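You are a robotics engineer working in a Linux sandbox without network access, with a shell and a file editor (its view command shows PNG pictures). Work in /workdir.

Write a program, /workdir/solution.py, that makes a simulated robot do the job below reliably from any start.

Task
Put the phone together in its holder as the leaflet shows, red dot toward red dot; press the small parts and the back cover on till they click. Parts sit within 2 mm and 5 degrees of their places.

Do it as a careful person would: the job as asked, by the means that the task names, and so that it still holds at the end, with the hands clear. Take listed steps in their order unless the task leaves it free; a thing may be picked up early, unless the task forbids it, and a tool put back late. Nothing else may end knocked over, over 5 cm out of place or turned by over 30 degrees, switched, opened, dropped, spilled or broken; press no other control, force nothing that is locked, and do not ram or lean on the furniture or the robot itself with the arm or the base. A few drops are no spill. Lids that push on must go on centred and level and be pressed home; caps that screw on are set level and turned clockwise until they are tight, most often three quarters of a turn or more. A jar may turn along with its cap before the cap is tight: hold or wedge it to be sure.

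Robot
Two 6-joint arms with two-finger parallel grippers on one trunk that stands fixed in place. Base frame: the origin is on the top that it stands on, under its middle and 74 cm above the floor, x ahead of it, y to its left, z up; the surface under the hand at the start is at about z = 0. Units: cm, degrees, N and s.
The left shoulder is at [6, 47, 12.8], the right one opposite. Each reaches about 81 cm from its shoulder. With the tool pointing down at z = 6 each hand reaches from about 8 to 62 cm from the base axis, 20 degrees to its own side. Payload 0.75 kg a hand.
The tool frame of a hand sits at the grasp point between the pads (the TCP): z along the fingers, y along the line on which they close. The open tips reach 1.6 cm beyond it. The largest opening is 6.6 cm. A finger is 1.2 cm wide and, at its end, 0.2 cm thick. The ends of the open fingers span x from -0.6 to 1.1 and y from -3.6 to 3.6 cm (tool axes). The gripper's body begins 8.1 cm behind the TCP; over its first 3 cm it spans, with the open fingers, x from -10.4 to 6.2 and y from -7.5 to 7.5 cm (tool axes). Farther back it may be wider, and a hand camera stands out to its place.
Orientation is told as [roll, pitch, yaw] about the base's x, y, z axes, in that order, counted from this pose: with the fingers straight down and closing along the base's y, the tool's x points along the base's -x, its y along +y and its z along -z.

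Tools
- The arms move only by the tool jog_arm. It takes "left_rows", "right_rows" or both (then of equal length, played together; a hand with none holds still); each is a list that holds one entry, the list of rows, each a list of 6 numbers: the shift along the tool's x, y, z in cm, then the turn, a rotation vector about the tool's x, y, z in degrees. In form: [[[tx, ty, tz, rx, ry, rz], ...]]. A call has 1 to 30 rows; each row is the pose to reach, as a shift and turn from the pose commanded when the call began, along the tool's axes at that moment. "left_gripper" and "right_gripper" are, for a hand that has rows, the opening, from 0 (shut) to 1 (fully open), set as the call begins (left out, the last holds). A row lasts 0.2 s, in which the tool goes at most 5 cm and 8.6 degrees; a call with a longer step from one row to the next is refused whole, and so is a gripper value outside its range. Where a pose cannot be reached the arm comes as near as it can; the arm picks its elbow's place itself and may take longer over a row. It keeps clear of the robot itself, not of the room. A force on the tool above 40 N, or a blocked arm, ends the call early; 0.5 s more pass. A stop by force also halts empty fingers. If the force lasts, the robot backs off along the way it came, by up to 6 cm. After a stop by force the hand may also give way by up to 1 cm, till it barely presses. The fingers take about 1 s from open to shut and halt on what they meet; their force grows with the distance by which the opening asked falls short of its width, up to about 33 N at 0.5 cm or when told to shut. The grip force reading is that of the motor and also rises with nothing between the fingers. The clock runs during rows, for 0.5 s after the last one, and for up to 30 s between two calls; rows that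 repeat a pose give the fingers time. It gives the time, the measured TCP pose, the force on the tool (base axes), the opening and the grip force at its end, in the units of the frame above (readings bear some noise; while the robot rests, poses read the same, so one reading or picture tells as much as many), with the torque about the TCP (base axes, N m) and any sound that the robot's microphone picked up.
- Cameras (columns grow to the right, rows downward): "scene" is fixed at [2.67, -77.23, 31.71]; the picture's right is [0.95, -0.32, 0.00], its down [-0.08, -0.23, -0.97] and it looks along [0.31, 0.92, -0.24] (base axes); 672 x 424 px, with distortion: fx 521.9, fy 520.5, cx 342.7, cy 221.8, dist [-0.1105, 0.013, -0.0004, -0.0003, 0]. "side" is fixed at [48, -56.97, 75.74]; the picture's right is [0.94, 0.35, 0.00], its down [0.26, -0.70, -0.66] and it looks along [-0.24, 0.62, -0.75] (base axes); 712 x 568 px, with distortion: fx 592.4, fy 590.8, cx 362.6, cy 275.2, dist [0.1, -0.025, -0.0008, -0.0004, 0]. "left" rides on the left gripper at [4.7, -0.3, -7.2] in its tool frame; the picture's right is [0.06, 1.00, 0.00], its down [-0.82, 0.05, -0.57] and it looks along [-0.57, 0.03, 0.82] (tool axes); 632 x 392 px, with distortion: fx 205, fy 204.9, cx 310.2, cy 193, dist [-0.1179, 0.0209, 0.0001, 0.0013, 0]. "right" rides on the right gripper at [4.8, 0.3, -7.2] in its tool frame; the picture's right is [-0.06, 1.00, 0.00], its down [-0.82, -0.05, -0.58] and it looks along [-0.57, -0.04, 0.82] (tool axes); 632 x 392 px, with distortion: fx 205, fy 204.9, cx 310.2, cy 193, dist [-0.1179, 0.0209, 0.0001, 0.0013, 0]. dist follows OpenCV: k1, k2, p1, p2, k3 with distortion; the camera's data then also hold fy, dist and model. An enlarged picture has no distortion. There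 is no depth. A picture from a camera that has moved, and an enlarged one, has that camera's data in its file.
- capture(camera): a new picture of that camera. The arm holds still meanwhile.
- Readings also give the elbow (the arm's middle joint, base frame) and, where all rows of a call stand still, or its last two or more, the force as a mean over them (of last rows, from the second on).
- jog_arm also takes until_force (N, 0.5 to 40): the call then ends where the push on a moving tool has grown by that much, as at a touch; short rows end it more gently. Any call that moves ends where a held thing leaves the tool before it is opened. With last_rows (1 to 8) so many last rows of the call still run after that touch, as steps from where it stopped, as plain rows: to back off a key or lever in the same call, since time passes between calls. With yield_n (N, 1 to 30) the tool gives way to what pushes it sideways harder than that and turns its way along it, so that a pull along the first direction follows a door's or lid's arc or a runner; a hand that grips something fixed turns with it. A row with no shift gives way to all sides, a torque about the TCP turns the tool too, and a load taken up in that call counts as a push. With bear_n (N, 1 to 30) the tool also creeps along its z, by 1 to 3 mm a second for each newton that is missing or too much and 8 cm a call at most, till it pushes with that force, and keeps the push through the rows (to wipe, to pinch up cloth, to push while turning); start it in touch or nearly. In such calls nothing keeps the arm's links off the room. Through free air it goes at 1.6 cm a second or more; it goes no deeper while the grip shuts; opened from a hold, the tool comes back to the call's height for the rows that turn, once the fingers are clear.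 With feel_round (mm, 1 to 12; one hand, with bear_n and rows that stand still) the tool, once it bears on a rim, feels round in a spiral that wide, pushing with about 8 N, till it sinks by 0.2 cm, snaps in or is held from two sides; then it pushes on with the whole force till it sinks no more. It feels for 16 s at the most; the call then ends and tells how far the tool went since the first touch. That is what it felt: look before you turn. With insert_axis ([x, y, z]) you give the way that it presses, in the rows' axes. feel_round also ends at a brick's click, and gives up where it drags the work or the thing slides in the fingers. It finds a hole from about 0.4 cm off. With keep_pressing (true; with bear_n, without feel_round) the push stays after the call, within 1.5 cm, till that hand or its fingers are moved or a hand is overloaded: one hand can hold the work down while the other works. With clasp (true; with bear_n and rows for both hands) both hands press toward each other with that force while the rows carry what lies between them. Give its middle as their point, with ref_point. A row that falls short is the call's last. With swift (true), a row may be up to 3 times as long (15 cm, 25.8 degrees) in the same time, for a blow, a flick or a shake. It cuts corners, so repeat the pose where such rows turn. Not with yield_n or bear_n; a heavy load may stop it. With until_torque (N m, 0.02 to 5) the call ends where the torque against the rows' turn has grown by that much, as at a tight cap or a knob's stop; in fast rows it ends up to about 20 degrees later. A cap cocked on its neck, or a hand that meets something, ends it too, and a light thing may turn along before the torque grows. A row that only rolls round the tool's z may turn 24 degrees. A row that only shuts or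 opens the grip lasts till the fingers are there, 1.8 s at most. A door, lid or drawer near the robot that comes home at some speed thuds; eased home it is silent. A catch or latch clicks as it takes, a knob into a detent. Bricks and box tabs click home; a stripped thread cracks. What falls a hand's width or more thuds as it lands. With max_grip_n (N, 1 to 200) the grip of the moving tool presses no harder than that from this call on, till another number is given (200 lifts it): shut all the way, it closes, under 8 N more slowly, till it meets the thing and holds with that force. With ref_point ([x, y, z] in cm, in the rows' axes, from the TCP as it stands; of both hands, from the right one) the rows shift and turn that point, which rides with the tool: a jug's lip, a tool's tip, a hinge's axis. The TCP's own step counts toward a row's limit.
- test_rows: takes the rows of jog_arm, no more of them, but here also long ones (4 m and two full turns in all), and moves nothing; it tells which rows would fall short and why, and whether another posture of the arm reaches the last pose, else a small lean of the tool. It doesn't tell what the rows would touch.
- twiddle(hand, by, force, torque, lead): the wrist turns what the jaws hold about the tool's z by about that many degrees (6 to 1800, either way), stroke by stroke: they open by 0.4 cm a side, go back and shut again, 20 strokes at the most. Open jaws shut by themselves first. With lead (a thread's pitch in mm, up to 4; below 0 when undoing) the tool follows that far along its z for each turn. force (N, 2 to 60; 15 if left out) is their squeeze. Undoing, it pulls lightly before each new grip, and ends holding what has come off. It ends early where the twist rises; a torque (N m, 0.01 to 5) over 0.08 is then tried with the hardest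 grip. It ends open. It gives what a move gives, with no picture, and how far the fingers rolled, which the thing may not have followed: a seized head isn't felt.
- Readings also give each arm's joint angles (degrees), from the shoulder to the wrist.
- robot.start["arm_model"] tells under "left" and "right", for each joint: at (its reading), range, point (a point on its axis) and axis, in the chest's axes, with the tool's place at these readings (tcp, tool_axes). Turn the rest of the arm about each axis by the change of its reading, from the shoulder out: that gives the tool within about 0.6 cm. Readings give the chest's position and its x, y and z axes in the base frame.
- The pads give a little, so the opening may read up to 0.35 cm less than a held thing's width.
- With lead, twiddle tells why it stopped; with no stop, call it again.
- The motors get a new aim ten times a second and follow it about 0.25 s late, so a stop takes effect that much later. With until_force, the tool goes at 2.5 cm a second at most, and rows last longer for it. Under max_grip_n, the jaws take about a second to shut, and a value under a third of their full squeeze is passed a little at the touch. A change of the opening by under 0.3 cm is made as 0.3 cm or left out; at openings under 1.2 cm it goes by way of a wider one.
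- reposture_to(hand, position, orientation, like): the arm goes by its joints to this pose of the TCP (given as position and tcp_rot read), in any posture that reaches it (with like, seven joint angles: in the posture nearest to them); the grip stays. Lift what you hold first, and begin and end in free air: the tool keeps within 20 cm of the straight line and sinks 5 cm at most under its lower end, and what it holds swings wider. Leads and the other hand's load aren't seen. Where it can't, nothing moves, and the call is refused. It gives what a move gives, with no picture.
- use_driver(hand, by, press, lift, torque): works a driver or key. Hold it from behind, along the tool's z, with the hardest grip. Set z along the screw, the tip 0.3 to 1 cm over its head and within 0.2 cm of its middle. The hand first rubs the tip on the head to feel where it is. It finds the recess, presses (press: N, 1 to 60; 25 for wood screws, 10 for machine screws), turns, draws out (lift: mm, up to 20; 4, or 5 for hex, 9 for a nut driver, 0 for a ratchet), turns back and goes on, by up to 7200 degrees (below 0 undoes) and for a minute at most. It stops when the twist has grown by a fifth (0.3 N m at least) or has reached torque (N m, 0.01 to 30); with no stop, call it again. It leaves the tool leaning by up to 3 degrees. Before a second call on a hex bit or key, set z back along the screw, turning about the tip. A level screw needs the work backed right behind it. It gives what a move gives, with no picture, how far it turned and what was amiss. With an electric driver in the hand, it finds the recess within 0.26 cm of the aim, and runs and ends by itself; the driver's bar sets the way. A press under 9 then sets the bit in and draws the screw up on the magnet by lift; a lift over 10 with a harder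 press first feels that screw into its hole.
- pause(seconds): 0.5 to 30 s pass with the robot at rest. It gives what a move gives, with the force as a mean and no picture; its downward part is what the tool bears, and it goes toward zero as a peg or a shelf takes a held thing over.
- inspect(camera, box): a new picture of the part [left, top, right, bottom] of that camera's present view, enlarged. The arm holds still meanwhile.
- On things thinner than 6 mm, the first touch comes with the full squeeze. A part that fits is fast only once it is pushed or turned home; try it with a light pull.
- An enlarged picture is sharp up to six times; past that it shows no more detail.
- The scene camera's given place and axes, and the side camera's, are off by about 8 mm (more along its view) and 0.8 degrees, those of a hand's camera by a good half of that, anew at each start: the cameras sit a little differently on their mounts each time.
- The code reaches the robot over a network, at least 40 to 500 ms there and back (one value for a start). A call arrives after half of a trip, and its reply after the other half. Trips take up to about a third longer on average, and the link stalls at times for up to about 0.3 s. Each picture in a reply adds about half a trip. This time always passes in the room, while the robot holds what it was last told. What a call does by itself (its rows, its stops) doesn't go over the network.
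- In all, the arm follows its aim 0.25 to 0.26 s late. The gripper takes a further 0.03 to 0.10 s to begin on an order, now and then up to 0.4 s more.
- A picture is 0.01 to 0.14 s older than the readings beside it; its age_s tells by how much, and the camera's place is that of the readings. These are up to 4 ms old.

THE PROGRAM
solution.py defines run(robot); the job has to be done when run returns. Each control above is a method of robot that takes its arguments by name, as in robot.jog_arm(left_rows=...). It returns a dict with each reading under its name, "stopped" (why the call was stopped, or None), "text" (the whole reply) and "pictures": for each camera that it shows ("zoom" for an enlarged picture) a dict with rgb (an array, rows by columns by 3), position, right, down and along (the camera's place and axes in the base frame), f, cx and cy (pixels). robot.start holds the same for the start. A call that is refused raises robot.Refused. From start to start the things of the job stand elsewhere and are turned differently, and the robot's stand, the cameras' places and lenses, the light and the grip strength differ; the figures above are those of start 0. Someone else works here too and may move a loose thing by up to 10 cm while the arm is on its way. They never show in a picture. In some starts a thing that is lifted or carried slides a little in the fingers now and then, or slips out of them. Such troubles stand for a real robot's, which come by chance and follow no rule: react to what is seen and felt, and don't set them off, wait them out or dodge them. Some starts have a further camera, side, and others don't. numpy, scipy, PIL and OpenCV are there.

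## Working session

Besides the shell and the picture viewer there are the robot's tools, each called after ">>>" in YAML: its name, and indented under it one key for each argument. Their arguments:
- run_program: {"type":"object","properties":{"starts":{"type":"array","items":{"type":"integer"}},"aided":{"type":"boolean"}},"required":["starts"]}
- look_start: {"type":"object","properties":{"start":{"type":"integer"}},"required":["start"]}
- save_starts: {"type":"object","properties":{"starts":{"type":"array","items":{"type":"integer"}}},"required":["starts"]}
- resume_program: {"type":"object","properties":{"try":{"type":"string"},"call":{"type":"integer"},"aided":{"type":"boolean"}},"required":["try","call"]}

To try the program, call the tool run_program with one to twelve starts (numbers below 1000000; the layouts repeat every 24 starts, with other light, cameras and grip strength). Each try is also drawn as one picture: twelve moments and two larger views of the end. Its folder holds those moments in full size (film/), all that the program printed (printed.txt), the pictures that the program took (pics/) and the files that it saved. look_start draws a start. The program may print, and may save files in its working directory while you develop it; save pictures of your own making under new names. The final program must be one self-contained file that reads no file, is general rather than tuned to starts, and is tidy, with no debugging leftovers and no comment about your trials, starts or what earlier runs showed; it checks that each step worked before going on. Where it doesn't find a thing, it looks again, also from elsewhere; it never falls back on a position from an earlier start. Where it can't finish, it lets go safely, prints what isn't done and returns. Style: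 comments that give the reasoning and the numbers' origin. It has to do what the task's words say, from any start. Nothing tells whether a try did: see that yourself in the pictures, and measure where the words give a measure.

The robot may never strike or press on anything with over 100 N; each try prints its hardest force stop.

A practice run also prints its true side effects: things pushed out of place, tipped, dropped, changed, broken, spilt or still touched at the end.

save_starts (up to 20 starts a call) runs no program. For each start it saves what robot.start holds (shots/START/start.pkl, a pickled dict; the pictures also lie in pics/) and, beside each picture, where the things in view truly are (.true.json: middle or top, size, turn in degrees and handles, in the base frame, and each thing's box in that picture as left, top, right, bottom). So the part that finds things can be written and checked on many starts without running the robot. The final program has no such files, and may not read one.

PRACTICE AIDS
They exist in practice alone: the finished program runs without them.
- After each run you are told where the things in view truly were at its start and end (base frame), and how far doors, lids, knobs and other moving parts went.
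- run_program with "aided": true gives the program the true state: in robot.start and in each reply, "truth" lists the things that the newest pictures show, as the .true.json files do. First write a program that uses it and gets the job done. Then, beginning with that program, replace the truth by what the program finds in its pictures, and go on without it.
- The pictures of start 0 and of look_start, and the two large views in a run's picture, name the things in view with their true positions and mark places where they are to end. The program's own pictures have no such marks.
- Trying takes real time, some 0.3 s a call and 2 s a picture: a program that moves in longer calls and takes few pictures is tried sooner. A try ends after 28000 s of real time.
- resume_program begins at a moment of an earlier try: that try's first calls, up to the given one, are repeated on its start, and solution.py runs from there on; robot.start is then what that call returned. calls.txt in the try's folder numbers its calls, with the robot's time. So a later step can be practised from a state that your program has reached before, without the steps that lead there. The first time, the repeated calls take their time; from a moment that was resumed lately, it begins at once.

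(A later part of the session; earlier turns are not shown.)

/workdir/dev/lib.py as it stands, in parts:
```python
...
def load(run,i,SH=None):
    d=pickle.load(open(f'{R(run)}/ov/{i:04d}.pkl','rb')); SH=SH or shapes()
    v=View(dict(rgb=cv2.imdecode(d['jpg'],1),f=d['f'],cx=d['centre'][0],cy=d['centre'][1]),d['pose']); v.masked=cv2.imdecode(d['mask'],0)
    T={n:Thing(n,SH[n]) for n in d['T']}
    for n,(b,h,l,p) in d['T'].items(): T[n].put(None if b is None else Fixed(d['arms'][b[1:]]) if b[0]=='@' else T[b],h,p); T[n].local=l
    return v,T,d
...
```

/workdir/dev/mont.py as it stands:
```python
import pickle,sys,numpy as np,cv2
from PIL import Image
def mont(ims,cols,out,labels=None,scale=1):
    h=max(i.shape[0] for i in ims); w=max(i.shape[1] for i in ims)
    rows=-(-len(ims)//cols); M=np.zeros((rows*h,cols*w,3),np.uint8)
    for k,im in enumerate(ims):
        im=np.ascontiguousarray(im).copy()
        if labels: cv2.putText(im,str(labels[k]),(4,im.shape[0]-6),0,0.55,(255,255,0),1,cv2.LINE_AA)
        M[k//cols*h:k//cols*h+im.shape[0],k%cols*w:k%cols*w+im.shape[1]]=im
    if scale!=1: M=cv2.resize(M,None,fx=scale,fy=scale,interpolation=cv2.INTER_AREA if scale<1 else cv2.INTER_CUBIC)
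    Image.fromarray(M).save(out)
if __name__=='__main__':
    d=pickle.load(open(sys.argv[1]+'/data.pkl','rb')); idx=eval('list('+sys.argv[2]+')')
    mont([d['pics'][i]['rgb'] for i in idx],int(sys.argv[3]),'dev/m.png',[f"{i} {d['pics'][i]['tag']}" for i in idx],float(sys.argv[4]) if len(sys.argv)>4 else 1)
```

View /workdir/runs/089_start0/film.png

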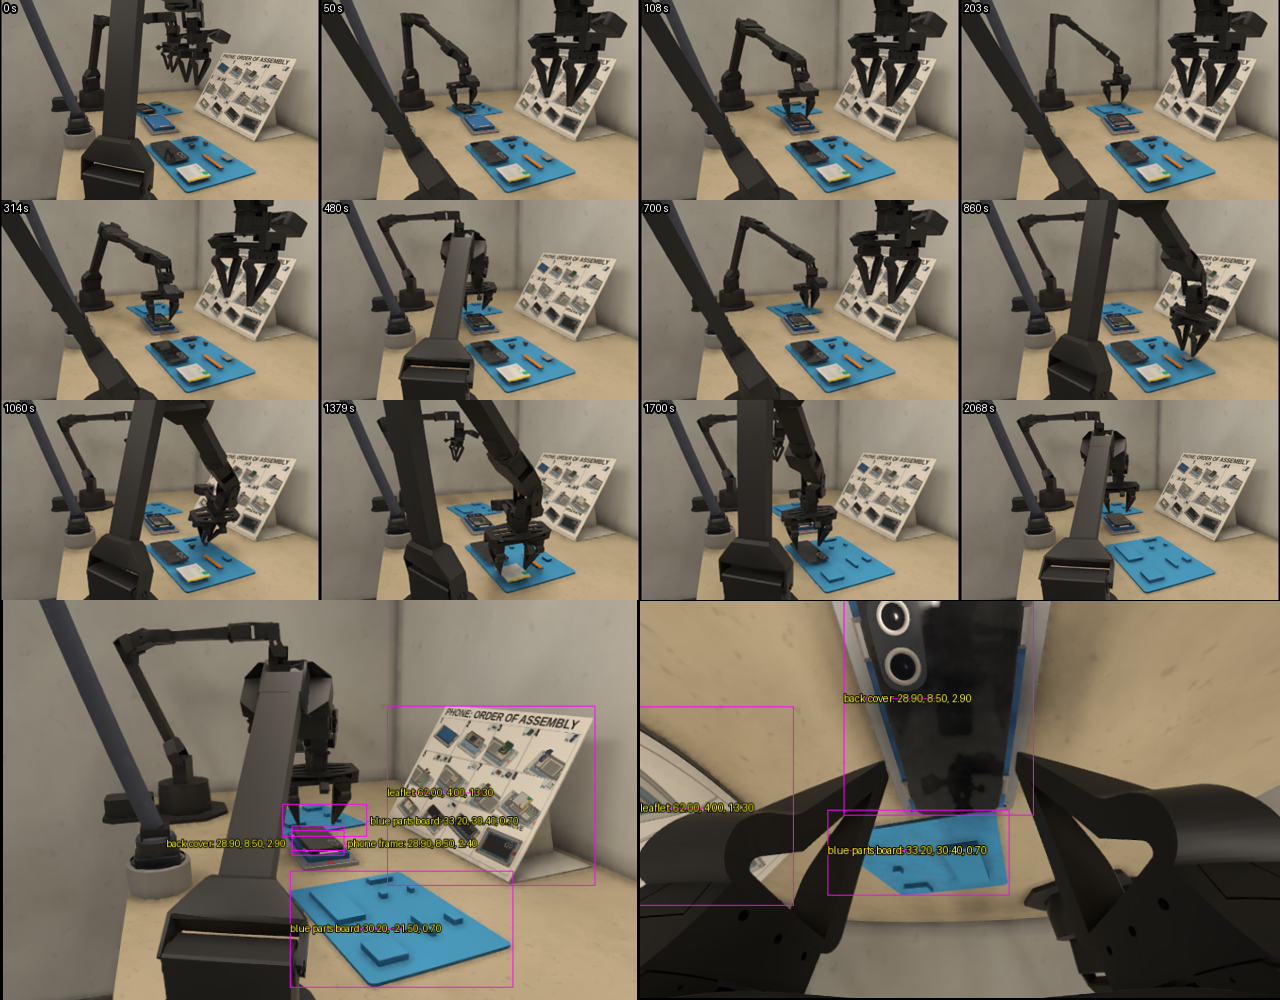

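```bash
cd /workdir/dev; cp -r src src_v6; cat lib.py | head -60; cat ov.py; python3 - <<'E'
import pickle,glob,json,numpy as np
for s in range(24):
    T={}
    for f in glob.glob(f'/workdir/shots/{s}/pics/*.true.json'):
        for t in json.load(open(f))['things']:
            T[(t['name'],round(t.get('middle',t.get('top'))[1]>5) if 'parts board' in t['name'] else 0)]=t
    print(s,[(k[0][:7],t.get('middle')[:2],t.get('turn',t.get('turned'))) for k,t in sorted(T.items()) if k[0] in('blue parts board','leaflet')])
E
ls ../runs/089_start0/pics | head -5; python3 -c "
from PIL import Image; import glob
print({Image.open(f).size for f in glob.glob('/workdir/runs/089_start0/pics/*.png')})"
```

```text
import glob,pickle,json,os
exec(''.join(open(f).read() for f in sorted(glob.glob('/workdir/dev/src/*.py'))))
np.set_printoptions(legacy="1.25",precision=3,suppress=True,linewidth=200)
from PIL import Image
def R(n): return glob.glob(f'/workdir/runs/{n:03d}*' if isinstance(n,int) else '/workdir/runs/%03d*'%int(n) if '_' not in n else '/workdir/runs/%03d_start%s'%(int(n.split('_')[0]),n.split('_')[1]))[0]
def cp(n,c): return pickle.load(open(f'{R(n)}/cp_{c}.pkl','rb'))
def pic(f):
    j=json.load(open(f[:-4]+'.json')); j['rgb']=np.array(Image.open(f)); return j
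def zooms(n): return sorted(glob.glob(R(n)+'/pics/*zoom.png'),key=lambda f:int(os.path.basename(f).split('_')[0]))
class Fixed:
    def __init__(s,T): s.pose=T
def shapes(): return dict(SHAPES,holder=HOLDER,**{s:board(*z) for s,z in BOARDS.items()})
def load(run,i,SH=None):
    d=pickle.load(open(f'{R(run)}/ov/{i:04d}.pkl','rb')); SH=SH or shapes()
    v=View(dict(rgb=cv2.imdecode(d['jpg'],1),f=d['f'],cx=d['centre'][0],cy=d['centre'][1]),d['pose']); v.masked=cv2.imdecode(d['mask'],0)
    T={n:Thing(n,SH[n]) for n in d['T']}
    for n,(b,h,l,p) in d['T'].items(): T[n].put(None if b is None else Fixed(d['arms'][b[1:]]) if b[0]=='@' else T[b],h,p); T[n].local=l
    return v,T,d
def overlay(v,things,others=(),tag='',r=12):
    im=np.clip(v.rgb,0,255).astype('u1').copy()
    p,o,off,st,pull,pixel=v.match(things,others,.03)
    for q,f in zip(v.project(p),(abs(off)<2.5*np.hypot(pixel/3,.01))&(st>GRAIN)): cv2.circle(im,(int(q[0]*16),int(q[1]*16)),r,(0,255,0) if f else (255,0,255),-1,cv2.LINE_AA,4)
    cv2.putText(im,tag,(4,im.shape[0]-6),0,.5,(255,255,0),1,cv2.LINE_AA); return im
import sys
from lib import *
from mont import mont
ims=[]
for i in eval('list(['+sys.argv[2]+'])'):
    v,T,d=load(sys.argv[1],abs(i)); ims.append(overlay(v,[T[n] for n in d['things']],[T[n] for n in d['others']],f"{i} c{d['calls']} {d['tag']}") if i>=0 else v.rgb.astype('u1'))
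mont(ims,int(sys.argv[3]) if len(sys.argv)>3 else 2,'/workdir/dev/m.png',None,float(sys.argv[4]) if len(sys.argv)>4 else 1)
1100_zoom.json
1100_zoom.png
1104_zoom.json
1104_zoom.png
1107_zoom.json
{(632, 389)}Traceback (most recent call last):
  File "<stdin>", line 6, in <module>
TypeError: 'NoneType' object is not subscriptable
```

```bash
cd /workdir/dev; python3 - <<'E'
import pickle,glob,json,numpy as np
print(json.load(open('/workdir/shots/0/pics/000_side.true.json'))['things'][:1])
for s in range(24):
    T={}
    for f in glob.glob(f'/workdir/shots/{s}/pics/*.true.json'):
        for t in json.load(open(f))['things']:
            k=[k for k in t if k.startswith('middle')][0]
            T[(t['name'],round(t[k][1]>5) if 'parts board' in t['name'] else 0)]=(t[k][:2],[v for kk,v in t.items() if kk.startswith('turn')])
    print(s,[(k[0][:4],*t[0],*t[1]) for k,t in sorted(T.items()) if k[0] in('blue parts board','leaflet')])
E
```

```text
[{'name': 'phone frame', 'centre': [28.1, 29.3, 1.8], 'size': [14.0, 6.4, 0.8], 'yaw': -79.0, 'tilt': 0, 'foot_top_z': [1.4, 2.3], 'box': [411, 168, 448, 220]}]Traceback (most recent call last):
  File "<stdin>", line 7, in <module>
IndexError: list index out of range
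```

```bash
cd /workdir/dev; python3 - <<'E'
import pickle,glob,json,numpy as np
for t in json.load(open('/workdir/shots/0/pics/000_side.true.json'))['things']: print(t)
for s in range(24):
    T={}
    for f in glob.glob(f'/workdir/shots/{s}/pics/*.true.json'):
        for t in json.load(open(f))['things']:
            T[(t['name'],round(t['centre'][1]>5) if 'parts board' in t['name'] else 0)]=(t['centre'][:2],t['yaw'])
    print(s,[(k[0][:4],*t[0],t[1]) for k,t in sorted(T.items()) if k[0] in('blue parts board','leaflet')])
E
```

```text
{'name': 'phone frame', 'centre': [28.1, 29.3, 1.8], 'size': [14.0, 6.4, 0.8], 'yaw': -79.0, 'tilt': 0, 'foot_top_z': [1.4, 2.3], 'box': [411, 168, 448, 220]}
{'name': 'main board', 'centre': [36.6, 37.7, 1.5], 'size': [4.3, 5.9, 0.3], 'yaw': -79.0, 'tilt': 0, 'foot_top_z': [1.4, 1.7], 'box': [467, 171, 497, 187]}
{'name': 'charging board', 'centre': [33.8, -10.2, 1.6], 'size': [2.1, 5.9, 0.4], 'yaw': -84.0, 'tilt': 0, 'foot_top_z': [1.4, 1.8], 'box': [369, 356, 410, 375]}
{'name': 'phone battery', 'centre': [25.6, -30.5, 1.6], 'size': [6.5, 5.9, 0.4], 'yaw': -84.0, 'tilt': 0, 'foot_top_z': [1.4, 1.8], 'box': [248, 441, 309, 501]}
{'name': 'large camera', 'centre': [38.1, 30.3, 1.6], 'size': [1.6, 1.6, 0.4], 'yaw': -79.0, 'tilt': 0, 'foot_top_z': [1.4, 1.8], 'box': [476, 199, 485, 207]}
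{'name': 'small camera', 'centre': [39.1, 24.8, 1.6], 'size': [1.3, 1.3, 0.4], 'yaw': -79.0, 'tilt': 0, 'foot_top_z': [1.4, 1.8], 'box': [475, 219, 483, 226]}
{'name': 'loudspeaker', 'centre': [32.0, -15.8, 1.6], 'size': [1.6, 1.5, 0.4], 'yaw': -84.0, 'tilt': 0, 'foot_top_z': [1.4, 1.8], 'box': [359, 385, 372, 398]}
{'name': 'vibration motor', 'centre': [36.8, -15.3, 1.6], 'size': [1.6, 1.0, 0.3], 'yaw': -84.0, 'tilt': 0, 'foot_top_z': [1.4, 1.7], 'box': [393, 393, 403, 405]}
{'name': 'board shield', 'centre': [37.8, -25.9, 1.4], 'size': [3.2, 2.2, 0.3], 'yaw': -84.0, 'tilt': 0, 'foot_top_z': [1.3, 1.5], 'box': [368, 456, 390, 485]}
{'name': 'connector strip', 'centre': [33.0, -26.3, 1.3], 'size': [8.7, 1.0, 0.3], 'yaw': -84.0, 'tilt': 0, 'foot_top_z': [1.2, 1.5], 'box': [331, 430, 357, 495]}
{'name': 'back cover', 'centre': [24.2, -16.8, 1.5], 'size': [14.0, 6.4, 0.3], 'yaw': -84.0, 'tilt': 0, 'foot_top_z': [1.3, 1.6], 'box': [277, 339, 346, 428]}
{'name': 'blue parts board', 'centre': [30.3, -21.4, 0.7], 'size': [27.0, 20.0, 1.4], 'yaw': -84.0, 'tilt': 0, 'foot_top_z': [0.0, 1.4], 'box': [235, 335, 429, 546]}
{'name': 'blue parts board', 'centre': [33.2, 30.4, 0.7], 'size': [21.0, 20.0, 1.4], 'yaw': -79.0, 'tilt': 0, 'foot_top_z': [0.0, 1.4], 'box': [407, 162, 508, 247]}
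{'name': 'leaflet', 'centre': [62.0, 4.0, 13.3], 'size': [42.0, 19.3, 26.5], 'yaw': -87.0, 'tilt': 0, 'foot_top_z': [0.0, 26.5], 'box': [511, 133, 730, 508]}
0 [('blue', 30.3, -21.4, -84.0), ('blue', 33.2, 30.4, -79.0), ('leaf', 62.0, 4.0, -87.0)]
1 [('blue', 33.8, -28.4, -101.0), ('blue', 24.0, 27.4, -57.0), ('leaf', 61.9, -7.0, -86.0)]
2 [('blue', 24.5, -23.8, -115.0), ('blue', 31.0, 26.4, -114.0), ('leaf', 58.3, 12.4, -95.0)]
3 [('blue', 35.6, -31.5, -99.0), ('blue', 33.7, 27.2, -73.0), ('leaf', 59.8, -0.5, -91.0)]
4 [('blue', 28.0, -28.3, -102.0), ('blue', 23.8, 26.1, -72.0), ('leaf', 57.8, -11.7, -100.0)]
5 [('blue', 16.9, -22.5, -108.0), ('blue', 27.9, 25.7, -90.0), ('leaf', 52.9, -9.7, -83.0)]
6 [('blue', 28.8, -27.7, -61.0), ('blue', 31.8, 28.1, -103.0), ('leaf', 55.7, 4.7, -89.0)]
7 [('blue', 33.1, -26.1, -88.0), ('blue', 24.2, 26.0, -102.0), ('leaf', 56.5, -11.6, -87.0)]
8 [('blue', 29.5, -26.0, -79.0), ('blue', 26.0, 25.5, -115.0), ('leaf', 55.5, 7.1, -88.0)]
9 [('blue', 28.8, -24.3, -82.0), ('blue', 27.6, 28.4, -114.0), ('leaf', 54.5, -2.1, -85.0)]
10 [('blue', 17.4, -22.0, -91.0), ('blue', 25.3, 31.3, -72.0), ('leaf', 44.4, -5.1, -92.0)]
11 [('blue', 32.3, -29.9, -76.0), ('blue', 32.5, 25.2, -81.0), ('leaf', 58.2, 0.8, -95.0)]
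12 [('blue', 31.8, -17.8, -75.0), ('blue', 27.7, 30.4, -83.0), ('leaf', 60.5, 17.1, -88.0)]
13 [('blue', 29.0, -28.9, -85.0), ('blue', 22.3, 23.3, -107.0), ('leaf', 56.2, 9.7, -90.0)]
14 [('blue', 33.9, -29.1, -81.0), ('blue', 27.3, 22.5, -65.0), ('leaf', 59.3, -2.2, -95.0)]
15 [('blue', 31.0, -28.6, -74.0), ('blue', 34.1, 21.4, -84.0), ('leaf', 60.9, 5.2, -86.0)]
16 [('blue', 24.8, -19.0, -103.0), ('blue', 28.5, 35.8, -93.0), ('leaf', 54.3, 15.3, -84.0)]
17 [('blue', 23.4, -24.6, -99.0), ('blue', 24.2, 21.3, -110.0), ('leaf', 51.4, -0.7, -84.0)]
18 [('blue', 23.7, -17.1, -108.0), ('blue', 28.3, 34.7, -124.0), ('leaf', 56.1, 9.9, -88.0)]
19 [('blue', 29.3, -30.6, -71.0), ('blue', 21.2, 21.9, -129.0), ('leaf', 58.0, -6.9, -80.0)]
20 [('blue', 31.7, -26.0, -100.0), ('blue', 25.7, 23.9, -96.0), ('leaf', 59.0, -3.3, -89.0)]
21 [('blue', 28.3, -30.3, -96.0), ('blue', 29.9, 22.4, -67.0), ('leaf', 60.9, -9.6, -89.0)]
22 [('blue', 23.7, -19.5, -78.0), ('blue', 34.0, 32.1, -88.0), ('leaf', 60.2, -4.1, -90.0)]
23 [('blue', 34.3, -24.7, -84.0), ('blue', 29.9, 22.6, -82.0), ('leaf', 60.1, -2.6, -82.0)]
```

```bash
cd /workdir/dev; grep -E "  f |nominal|grip|measure conn" ../runs/088*/log.txt | cut -c1-190 | sed -e 's/None//' | tail -82
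```

```text
[305 492s]   measure connector strip in right 2 share 1.00 off [ 0.01  0.    0.    0.    0.   -0.06] local [5.21 2.2  1.4 ]
[327 541s]   grip (0,) {'max_grip_n': 200} 0.87 32.6
[332 546s]   measure connector strip in hand 6 share 1.00 off [-0.01 -0.    0.   -0.11  0.15 -0.04] local [-0.26 -0.01 -0.12]
[340 557s]   measure connector strip in hand 8 share 1.00 off [ 0.02 -0.   -0.   -0.09 -0.08 -0.1 ] local [-0.29 -0.01 -0.12]
[343 560s]   measure connector strip in hand 10 share 0.98 off [ 0.01 -0.   -0.   -0.1  -0.04 -0.07] local [-0.28 -0.01 -0.12]
[350 571s]   measure connector strip in hand 12 share 1.00 off [ 0.01 -0.    0.   -0.1  -0.05 -0.11] local [-0.28 -0.01 -0.12]
[384 607s]   measure connector strip in hand 14 share 1.00 off [ 0.01 -0.   -0.   -0.08 -0.2  -0.13] local [-0.28 -0.01 -0.12]
[384 607s] nominal [-1.1   0.27  0.66  0.    0.   -0.21] 8.104176361272843
[385 609s]   f 1 0 0 [-0.01 -0.02  0.09 -0.1  -0.06  0.21] [-0.4, -1.3, 0.7]  [ 0.01 -0.   -0.15]
[386 611s]   f 2 0 0 [ 0.07 -0.08  0.05 -0.19 -0.26  0.23] [-0.5, -1.9, 4.6]  [ 0.07  0.05 -0.31]
[389 614s]   measure connector strip in hand 16 share 1.00 off [ 0.01 -0.   -0.   -0.09 -0.14 -0.12] local [-0.28 -0.01 -0.12]
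[389 614s]   f 3 0 0 [ 0.05 -0.04  0.06 -0.21 -0.19  0.03] [-1.7, -4.7, 3.8]  [ 0.1   0.08 -0.34]
[390 615s]   f 4 0 0 [ 0.05 -0.04  0.06 -0.21 -0.19  0.03] [-0.9, -3.7, 6.4]  [ 0.13  0.12 -0.36]
[391 617s]   f 5 0 0 [ 0.03 -0.01  0.08 -0.41 -0.49  0.07] [-1.5, -1.6, 7.4]  [ 0.13  0.14 -0.42]
[394 620s]   measure connector strip in hand 18 share 1.00 off [ 0.01 -0.    0.   -0.09 -0.05 -0.14] local [-0.28 -0.01 -0.12]
[394 620s]   f 6 0 0 [ 0.01 -0.03  0.06 -0.32 -0.2   0.1 ] [-1.3, -1.0, 8.7]  [ 0.15  0.15 -0.5 ]
[395 622s]   f 6 0 0 [-0.04 -0.01  0.06 -0.32 -0.2   0.1 ] [-0.1, -0.4, 10.3]  [ 0.16  0.12 -0.58]
[396 623s]   f 7 0 0 [-0.04 -0.03  0.06 -0.32 -0.1   0.1 ] [-2.4, -4.8, 6.6]  [ 0.18  0.1  -0.65]
[399 626s]   measure connector strip in hand 20 share 1.00 off [ 0.01 -0.    0.   -0.09 -0.11 -0.07] local [-0.28 -0.01 -0.12]
[399 626s]   f 7 0 0 [ 0.   -0.03  0.05 -0.34 -0.17  0.06] [-1.1, -4.2, 7.3]  [ 0.2  0.1 -0.7]
[400 628s]   f 8 0 0 [-0.01 -0.02  0.04 -0.34 -0.17  0.06] [1.2, 2.0, 12.5]  [ 0.22  0.09 -0.75]
[401 629s]   f 8 0 0 [-0.02 -0.02  0.03 -0.34 -0.17  0.06] [0.8, 1.8, 11.8]  [ 0.23  0.08 -0.79]
[404 632s]   measure connector strip in hand 22 share 0.99 off [-0.01  0.    0.01  0.04  0.    0.11] local [-0.27 -0.01 -0.13]
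[404 632s]   f 10 0 0 [-0.04 -0.05 -0.04 -0.12  0.34 -0.  ] [2.6, 4.9, 12.9]  [ 0.26  0.05 -0.78]
[405 634s]   f 10 0 0 [-0.04 -0.05 -0.04 -0.12  0.34 -0.1 ] [-1.6, -1.3, 11.4]  [ 0.3   0.03 -0.7 ]
[406 635s]   f 13 0 0 [-0.03 -0.04 -0.04 -0.21  0.14  0.01] [1.2, 5.9, 15.5]  [ 0.32  0.01 -0.71]
[409 638s]   measure connector strip in hand 24 share 0.99 off [-0.01  0.    0.01  0.03  0.12  0.06] local [-0.27 -0.02 -0.13]
[409 638s]   f 13 0 0 [-0.04 -0.04 -0.04 -0.23  0.26  0.  ] [1.6, 5.3, 14.7]  [ 0.36 -0.02 -0.71]
[410 640s]   f 16 0 0 [-0.03 -0.04 -0.05 -0.23  0.26  0.1 ] [-1.5, -1.7, 15.6]  [ 0.39 -0.04 -0.77]
[411 641s]   f 16 0 0 [-0.01 -0.06 -0.05 -0.33  0.16  0.12] [-1.0, -0.8, 15.5]  [ 0.43 -0.04 -0.86]
[414 644s]   measure connector strip in hand 26 share 1.00 off [-0.01  0.    0.01  0.04  0.33  0.01] local [-0.26 -0.01 -0.13]
[414 644s]   f 20 0 0 [-0.04 -0.05 -0.04 -0.33  0.37  0.  ] [0.4, 1.9, 22.6]  [ 0.47 -0.07 -0.86]
[415 646s]   f 20 0 0 [-0.04 -0.05 -0.04 -0.33  0.37  0.  ] [0.3, 2.4, 22.4]  [ 0.5  -0.09 -0.86]
[416 647s]   f 3 0.08 0 [-0.02 -0.03 -0.01 -0.14  0.27 -0.15] [-0.4, -0.2, 5.2]  [ 0.52 -0.17 -0.75]
[419 650s]   measure connector strip in hand 28 share 0.99 off [-0.01  0.    0.01  0.04  0.34  0.07] local [-0.26 -0.01 -0.13]
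[419 650s]   f 3 0.08 0 [-0.02 -0.02 -0.03 -0.15  0.18 -0.07] [-0.6, -0.2, 5.6]  [ 0.54 -0.24 -0.7 ]
[420 652s]   f 6 0.08 0 [-0.04 -0.   -0.05 -0.15  0.48 -0.16] [1.2, 6.4, 10.8]  [ 0.55 -0.32 -0.58]
[421 653s]   f 6 0.08 0 [ 0.   -0.01 -0.06 -0.15  0.68  0.05] [0.4, 3.8, 7.9]  [ 0.56 -0.38 -0.6 ]
[424 656s]   measure connector strip in hand 30 share 0.99 off [-0.01  0.    0.01  0.03 -0.01  0.1 ] local [-0.26 -0.01 -0.13]
[424 656s]   f 10 0.08 0 [ 0.02 -0.02 -0.05 -0.07  0.44  0.09] [1.1, 7.1, 10.6]  [ 0.57 -0.42 -0.66]
[425 658s]   f 14 0.08 0 [ 0.02 -0.03 -0.06 -0.07  0.44  0.09] [0.0, 6.9, 15.3]  [ 0.59 -0.46 -0.71]
[426 660s]   f 3 0 0.08 [ 0.03 -0.03 -0.05 -0.07  0.45 -0.01] [1.6, 7.3, 6.1]  [ 0.67 -0.43 -0.69]
[429 662s]   measure connector strip in hand 32 share 0.99 off [-0.02  0.01  0.01  0.03 -0.04  0.07] local [-0.25 -0.02 -0.13]
[429 662s]   f 3 0 0.08 [ 0.06 -0.03 -0.02 -0.28  0.33  0.19] [-1.9, 0.5, 2.9]  [ 0.75 -0.38 -0.82]
[430 664s]   f 6 0 0.08 [ 0.05 -0.01 -0.04 -0.18  0.33  0.17] [-2.5, 0.4, 4.9]  [ 0.81 -0.35 -0.93]
[431 666s]   f 6 0 0.08 [ 0.04  0.01 -0.02 -0.18  0.13  0.26] [-3.7, -4.2, 6.3]  [ 0.86 -0.32 -1.11]
[434 668s]   measure connector strip in hand 34 share 1.00 off [-0.02  0.01  0.02  0.04  0.47  0.12] local [-0.25 -0.02 -0.14]
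[434 668s]   f 10 0 0.08 [ 0.03 -0.   -0.05 -0.28  0.55  0.2 ] [-2.4, -3.5, 11.1]  [ 0.92 -0.29 -1.25]
[435 670s]   f 14 0 0.08 [ 0.01 -0.   -0.05 -0.28  0.55  0.2 ] [0.2, 3.3, 16.8]  [ 0.98 -0.28 -1.38]
[436 672s]   f 3 -0.08 0 [ 0.02  0.04 -0.02 -0.19  0.35  0.07] [-3.9, -4.0, 4.6]  [ 0.95 -0.21 -1.42]
[439 675s]   measure connector strip in hand 36 share 0.97 off [-0.02  0.    0.02  0.03  0.4   0.16] local [-0.25 -0.01 -0.14]
[439 675s]   f 3 -0.08 0 [ 0.02  0.08 -0.03 -0.1   0.29 -0.59] [-2.9, -2.6, 4.0]  [ 0.89 -0.15 -1.  ]
[440 677s]   f 6 -0.08 0 [ 0.    0.08 -0.04 -0.29  0.4  -0.64] [-4.2, -4.1, 7.4]  [ 0.83 -0.09 -0.55]
[441 678s]   f 6 -0.08 0 [-0.01  0.1  -0.04 -0.2   0.39 -0.36] [-3.3, -3.8, 6.6]  [ 0.76 -0.04 -0.29]
[444 681s]   measure connector strip in hand 38 share 0.98 off [-0.02  0.    0.02  0.05  0.72  0.01] local [-0.25 -0.01 -0.14]
[444 681s]   f 10 -0.08 0 [ 0.    0.1  -0.06 -0.38  0.61 -0.28] [-3.3, -5.8, 11.0]  [ 0.68  0.01 -0.08]
[445 683s]   f 14 -0.08 0 [-0.    0.1  -0.07 -0.48  0.41 -0.17] [-3.3, -4.8, 15.4]  [0.61 0.06 0.04]
[446 684s]   f 3 0 -0.08 [-0.06  0.12 -0.07 -0.48  0.41 -0.07] [-1.6, 0.3, 5.9]  [0.47 0.01 0.09]
[449 687s]   measure connector strip in hand 40 share 0.98 off [-0.02  0.    0.02  0.04  1.02 -0.18] local [-0.24 -0.02 -0.14]
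[449 687s]   f 3 0 -0.08 [-0.06  0.11 -0.08 -0.4   0.8  -0.27] [1.6, 4.7, 8.2]  [ 0.34 -0.04  0.29]
[450 689s]   f 6 0 -0.08 [-0.06  0.11 -0.08 -0.3   1.   -0.29] [2.2, 4.9, 9.3]  [ 0.2  -0.09  0.51]
[451 690s]   f 6 0 -0.08 [-0.01  0.08 -0.07 -0.21  1.09 -0.11] [0.3, 1.7, 7.1]  [ 0.09 -0.1   0.61]
[454 693s]   measure connector strip in hand 42 share 0.98 off [-0.04  0.01  0.02  0.03  0.34 -0.1 ] local [-0.23 -0.02 -0.14]
[454 693s]   f 10 0 -0.08 [-0.02  0.08 -0.08  0.17  0.82  0.03] [3.5, 6.9, 12.6]  [-0.03 -0.12  0.6 ]
[455 695s]   f 14 0 -0.08 [ 0.04  0.05 -0.08  0.17  0.82  0.03] [3.7, 8.3, 14.5]  [-0.12 -0.1   0.6 ]
[456 696s]   f 3 0 0 [ 0.04 -0.11 -0.06 -0.03  0.42 -0.03] [-2.4, -4.2, 2.7]  [-0.04 -0.06  0.63]
[459 699s]   measure connector strip in hand 44 share 0.99 off [-0.04  0.01  0.02  0.03  0.34 -0.05] local [-0.23 -0.02 -0.14]
[459 699s]   f 3 0 0 [ 0.01 -0.04 -0.05 -0.04  0.43  0.46] [-1.5, -2.7, 3.9]  [-0.01 -0.05  0.32]
[460 701s]   f 6 0 0 [ 0.01 -0.05 -0.05 -0.04  0.43  0.36] [-1.9, -3.8, 5.1]  [ 0.03 -0.05  0.08]
[461 702s]   f 6 0 0 [ 0.01 -0.05 -0.05 -0.04  0.43  0.36] [-1.6, -3.0, 6.0]  [ 0.07 -0.04 -0.16]
[464 705s]   measure connector strip in hand 46 share 0.99 off [-0.04  0.01  0.02  0.04  1.09  0.14] local [-0.23 -0.02 -0.15]
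[464 705s]   f 10 0 0 [ 0.01 -0.05 -0.1  -0.14  1.    0.33] [-0.6, -1.6, 10.1]  [ 0.1  -0.03 -0.38]
[465 707s]   f 14 0 0 [ 0.01 -0.05 -0.1  -0.24  0.9   0.35] [0.7, 1.2, 15.9]  [ 0.14 -0.02 -0.61]
[467 710s]   grip (1.5,) {} 1.48 0.0
[469 714s]   grip (6.6,) {} 6.61 0.1
```

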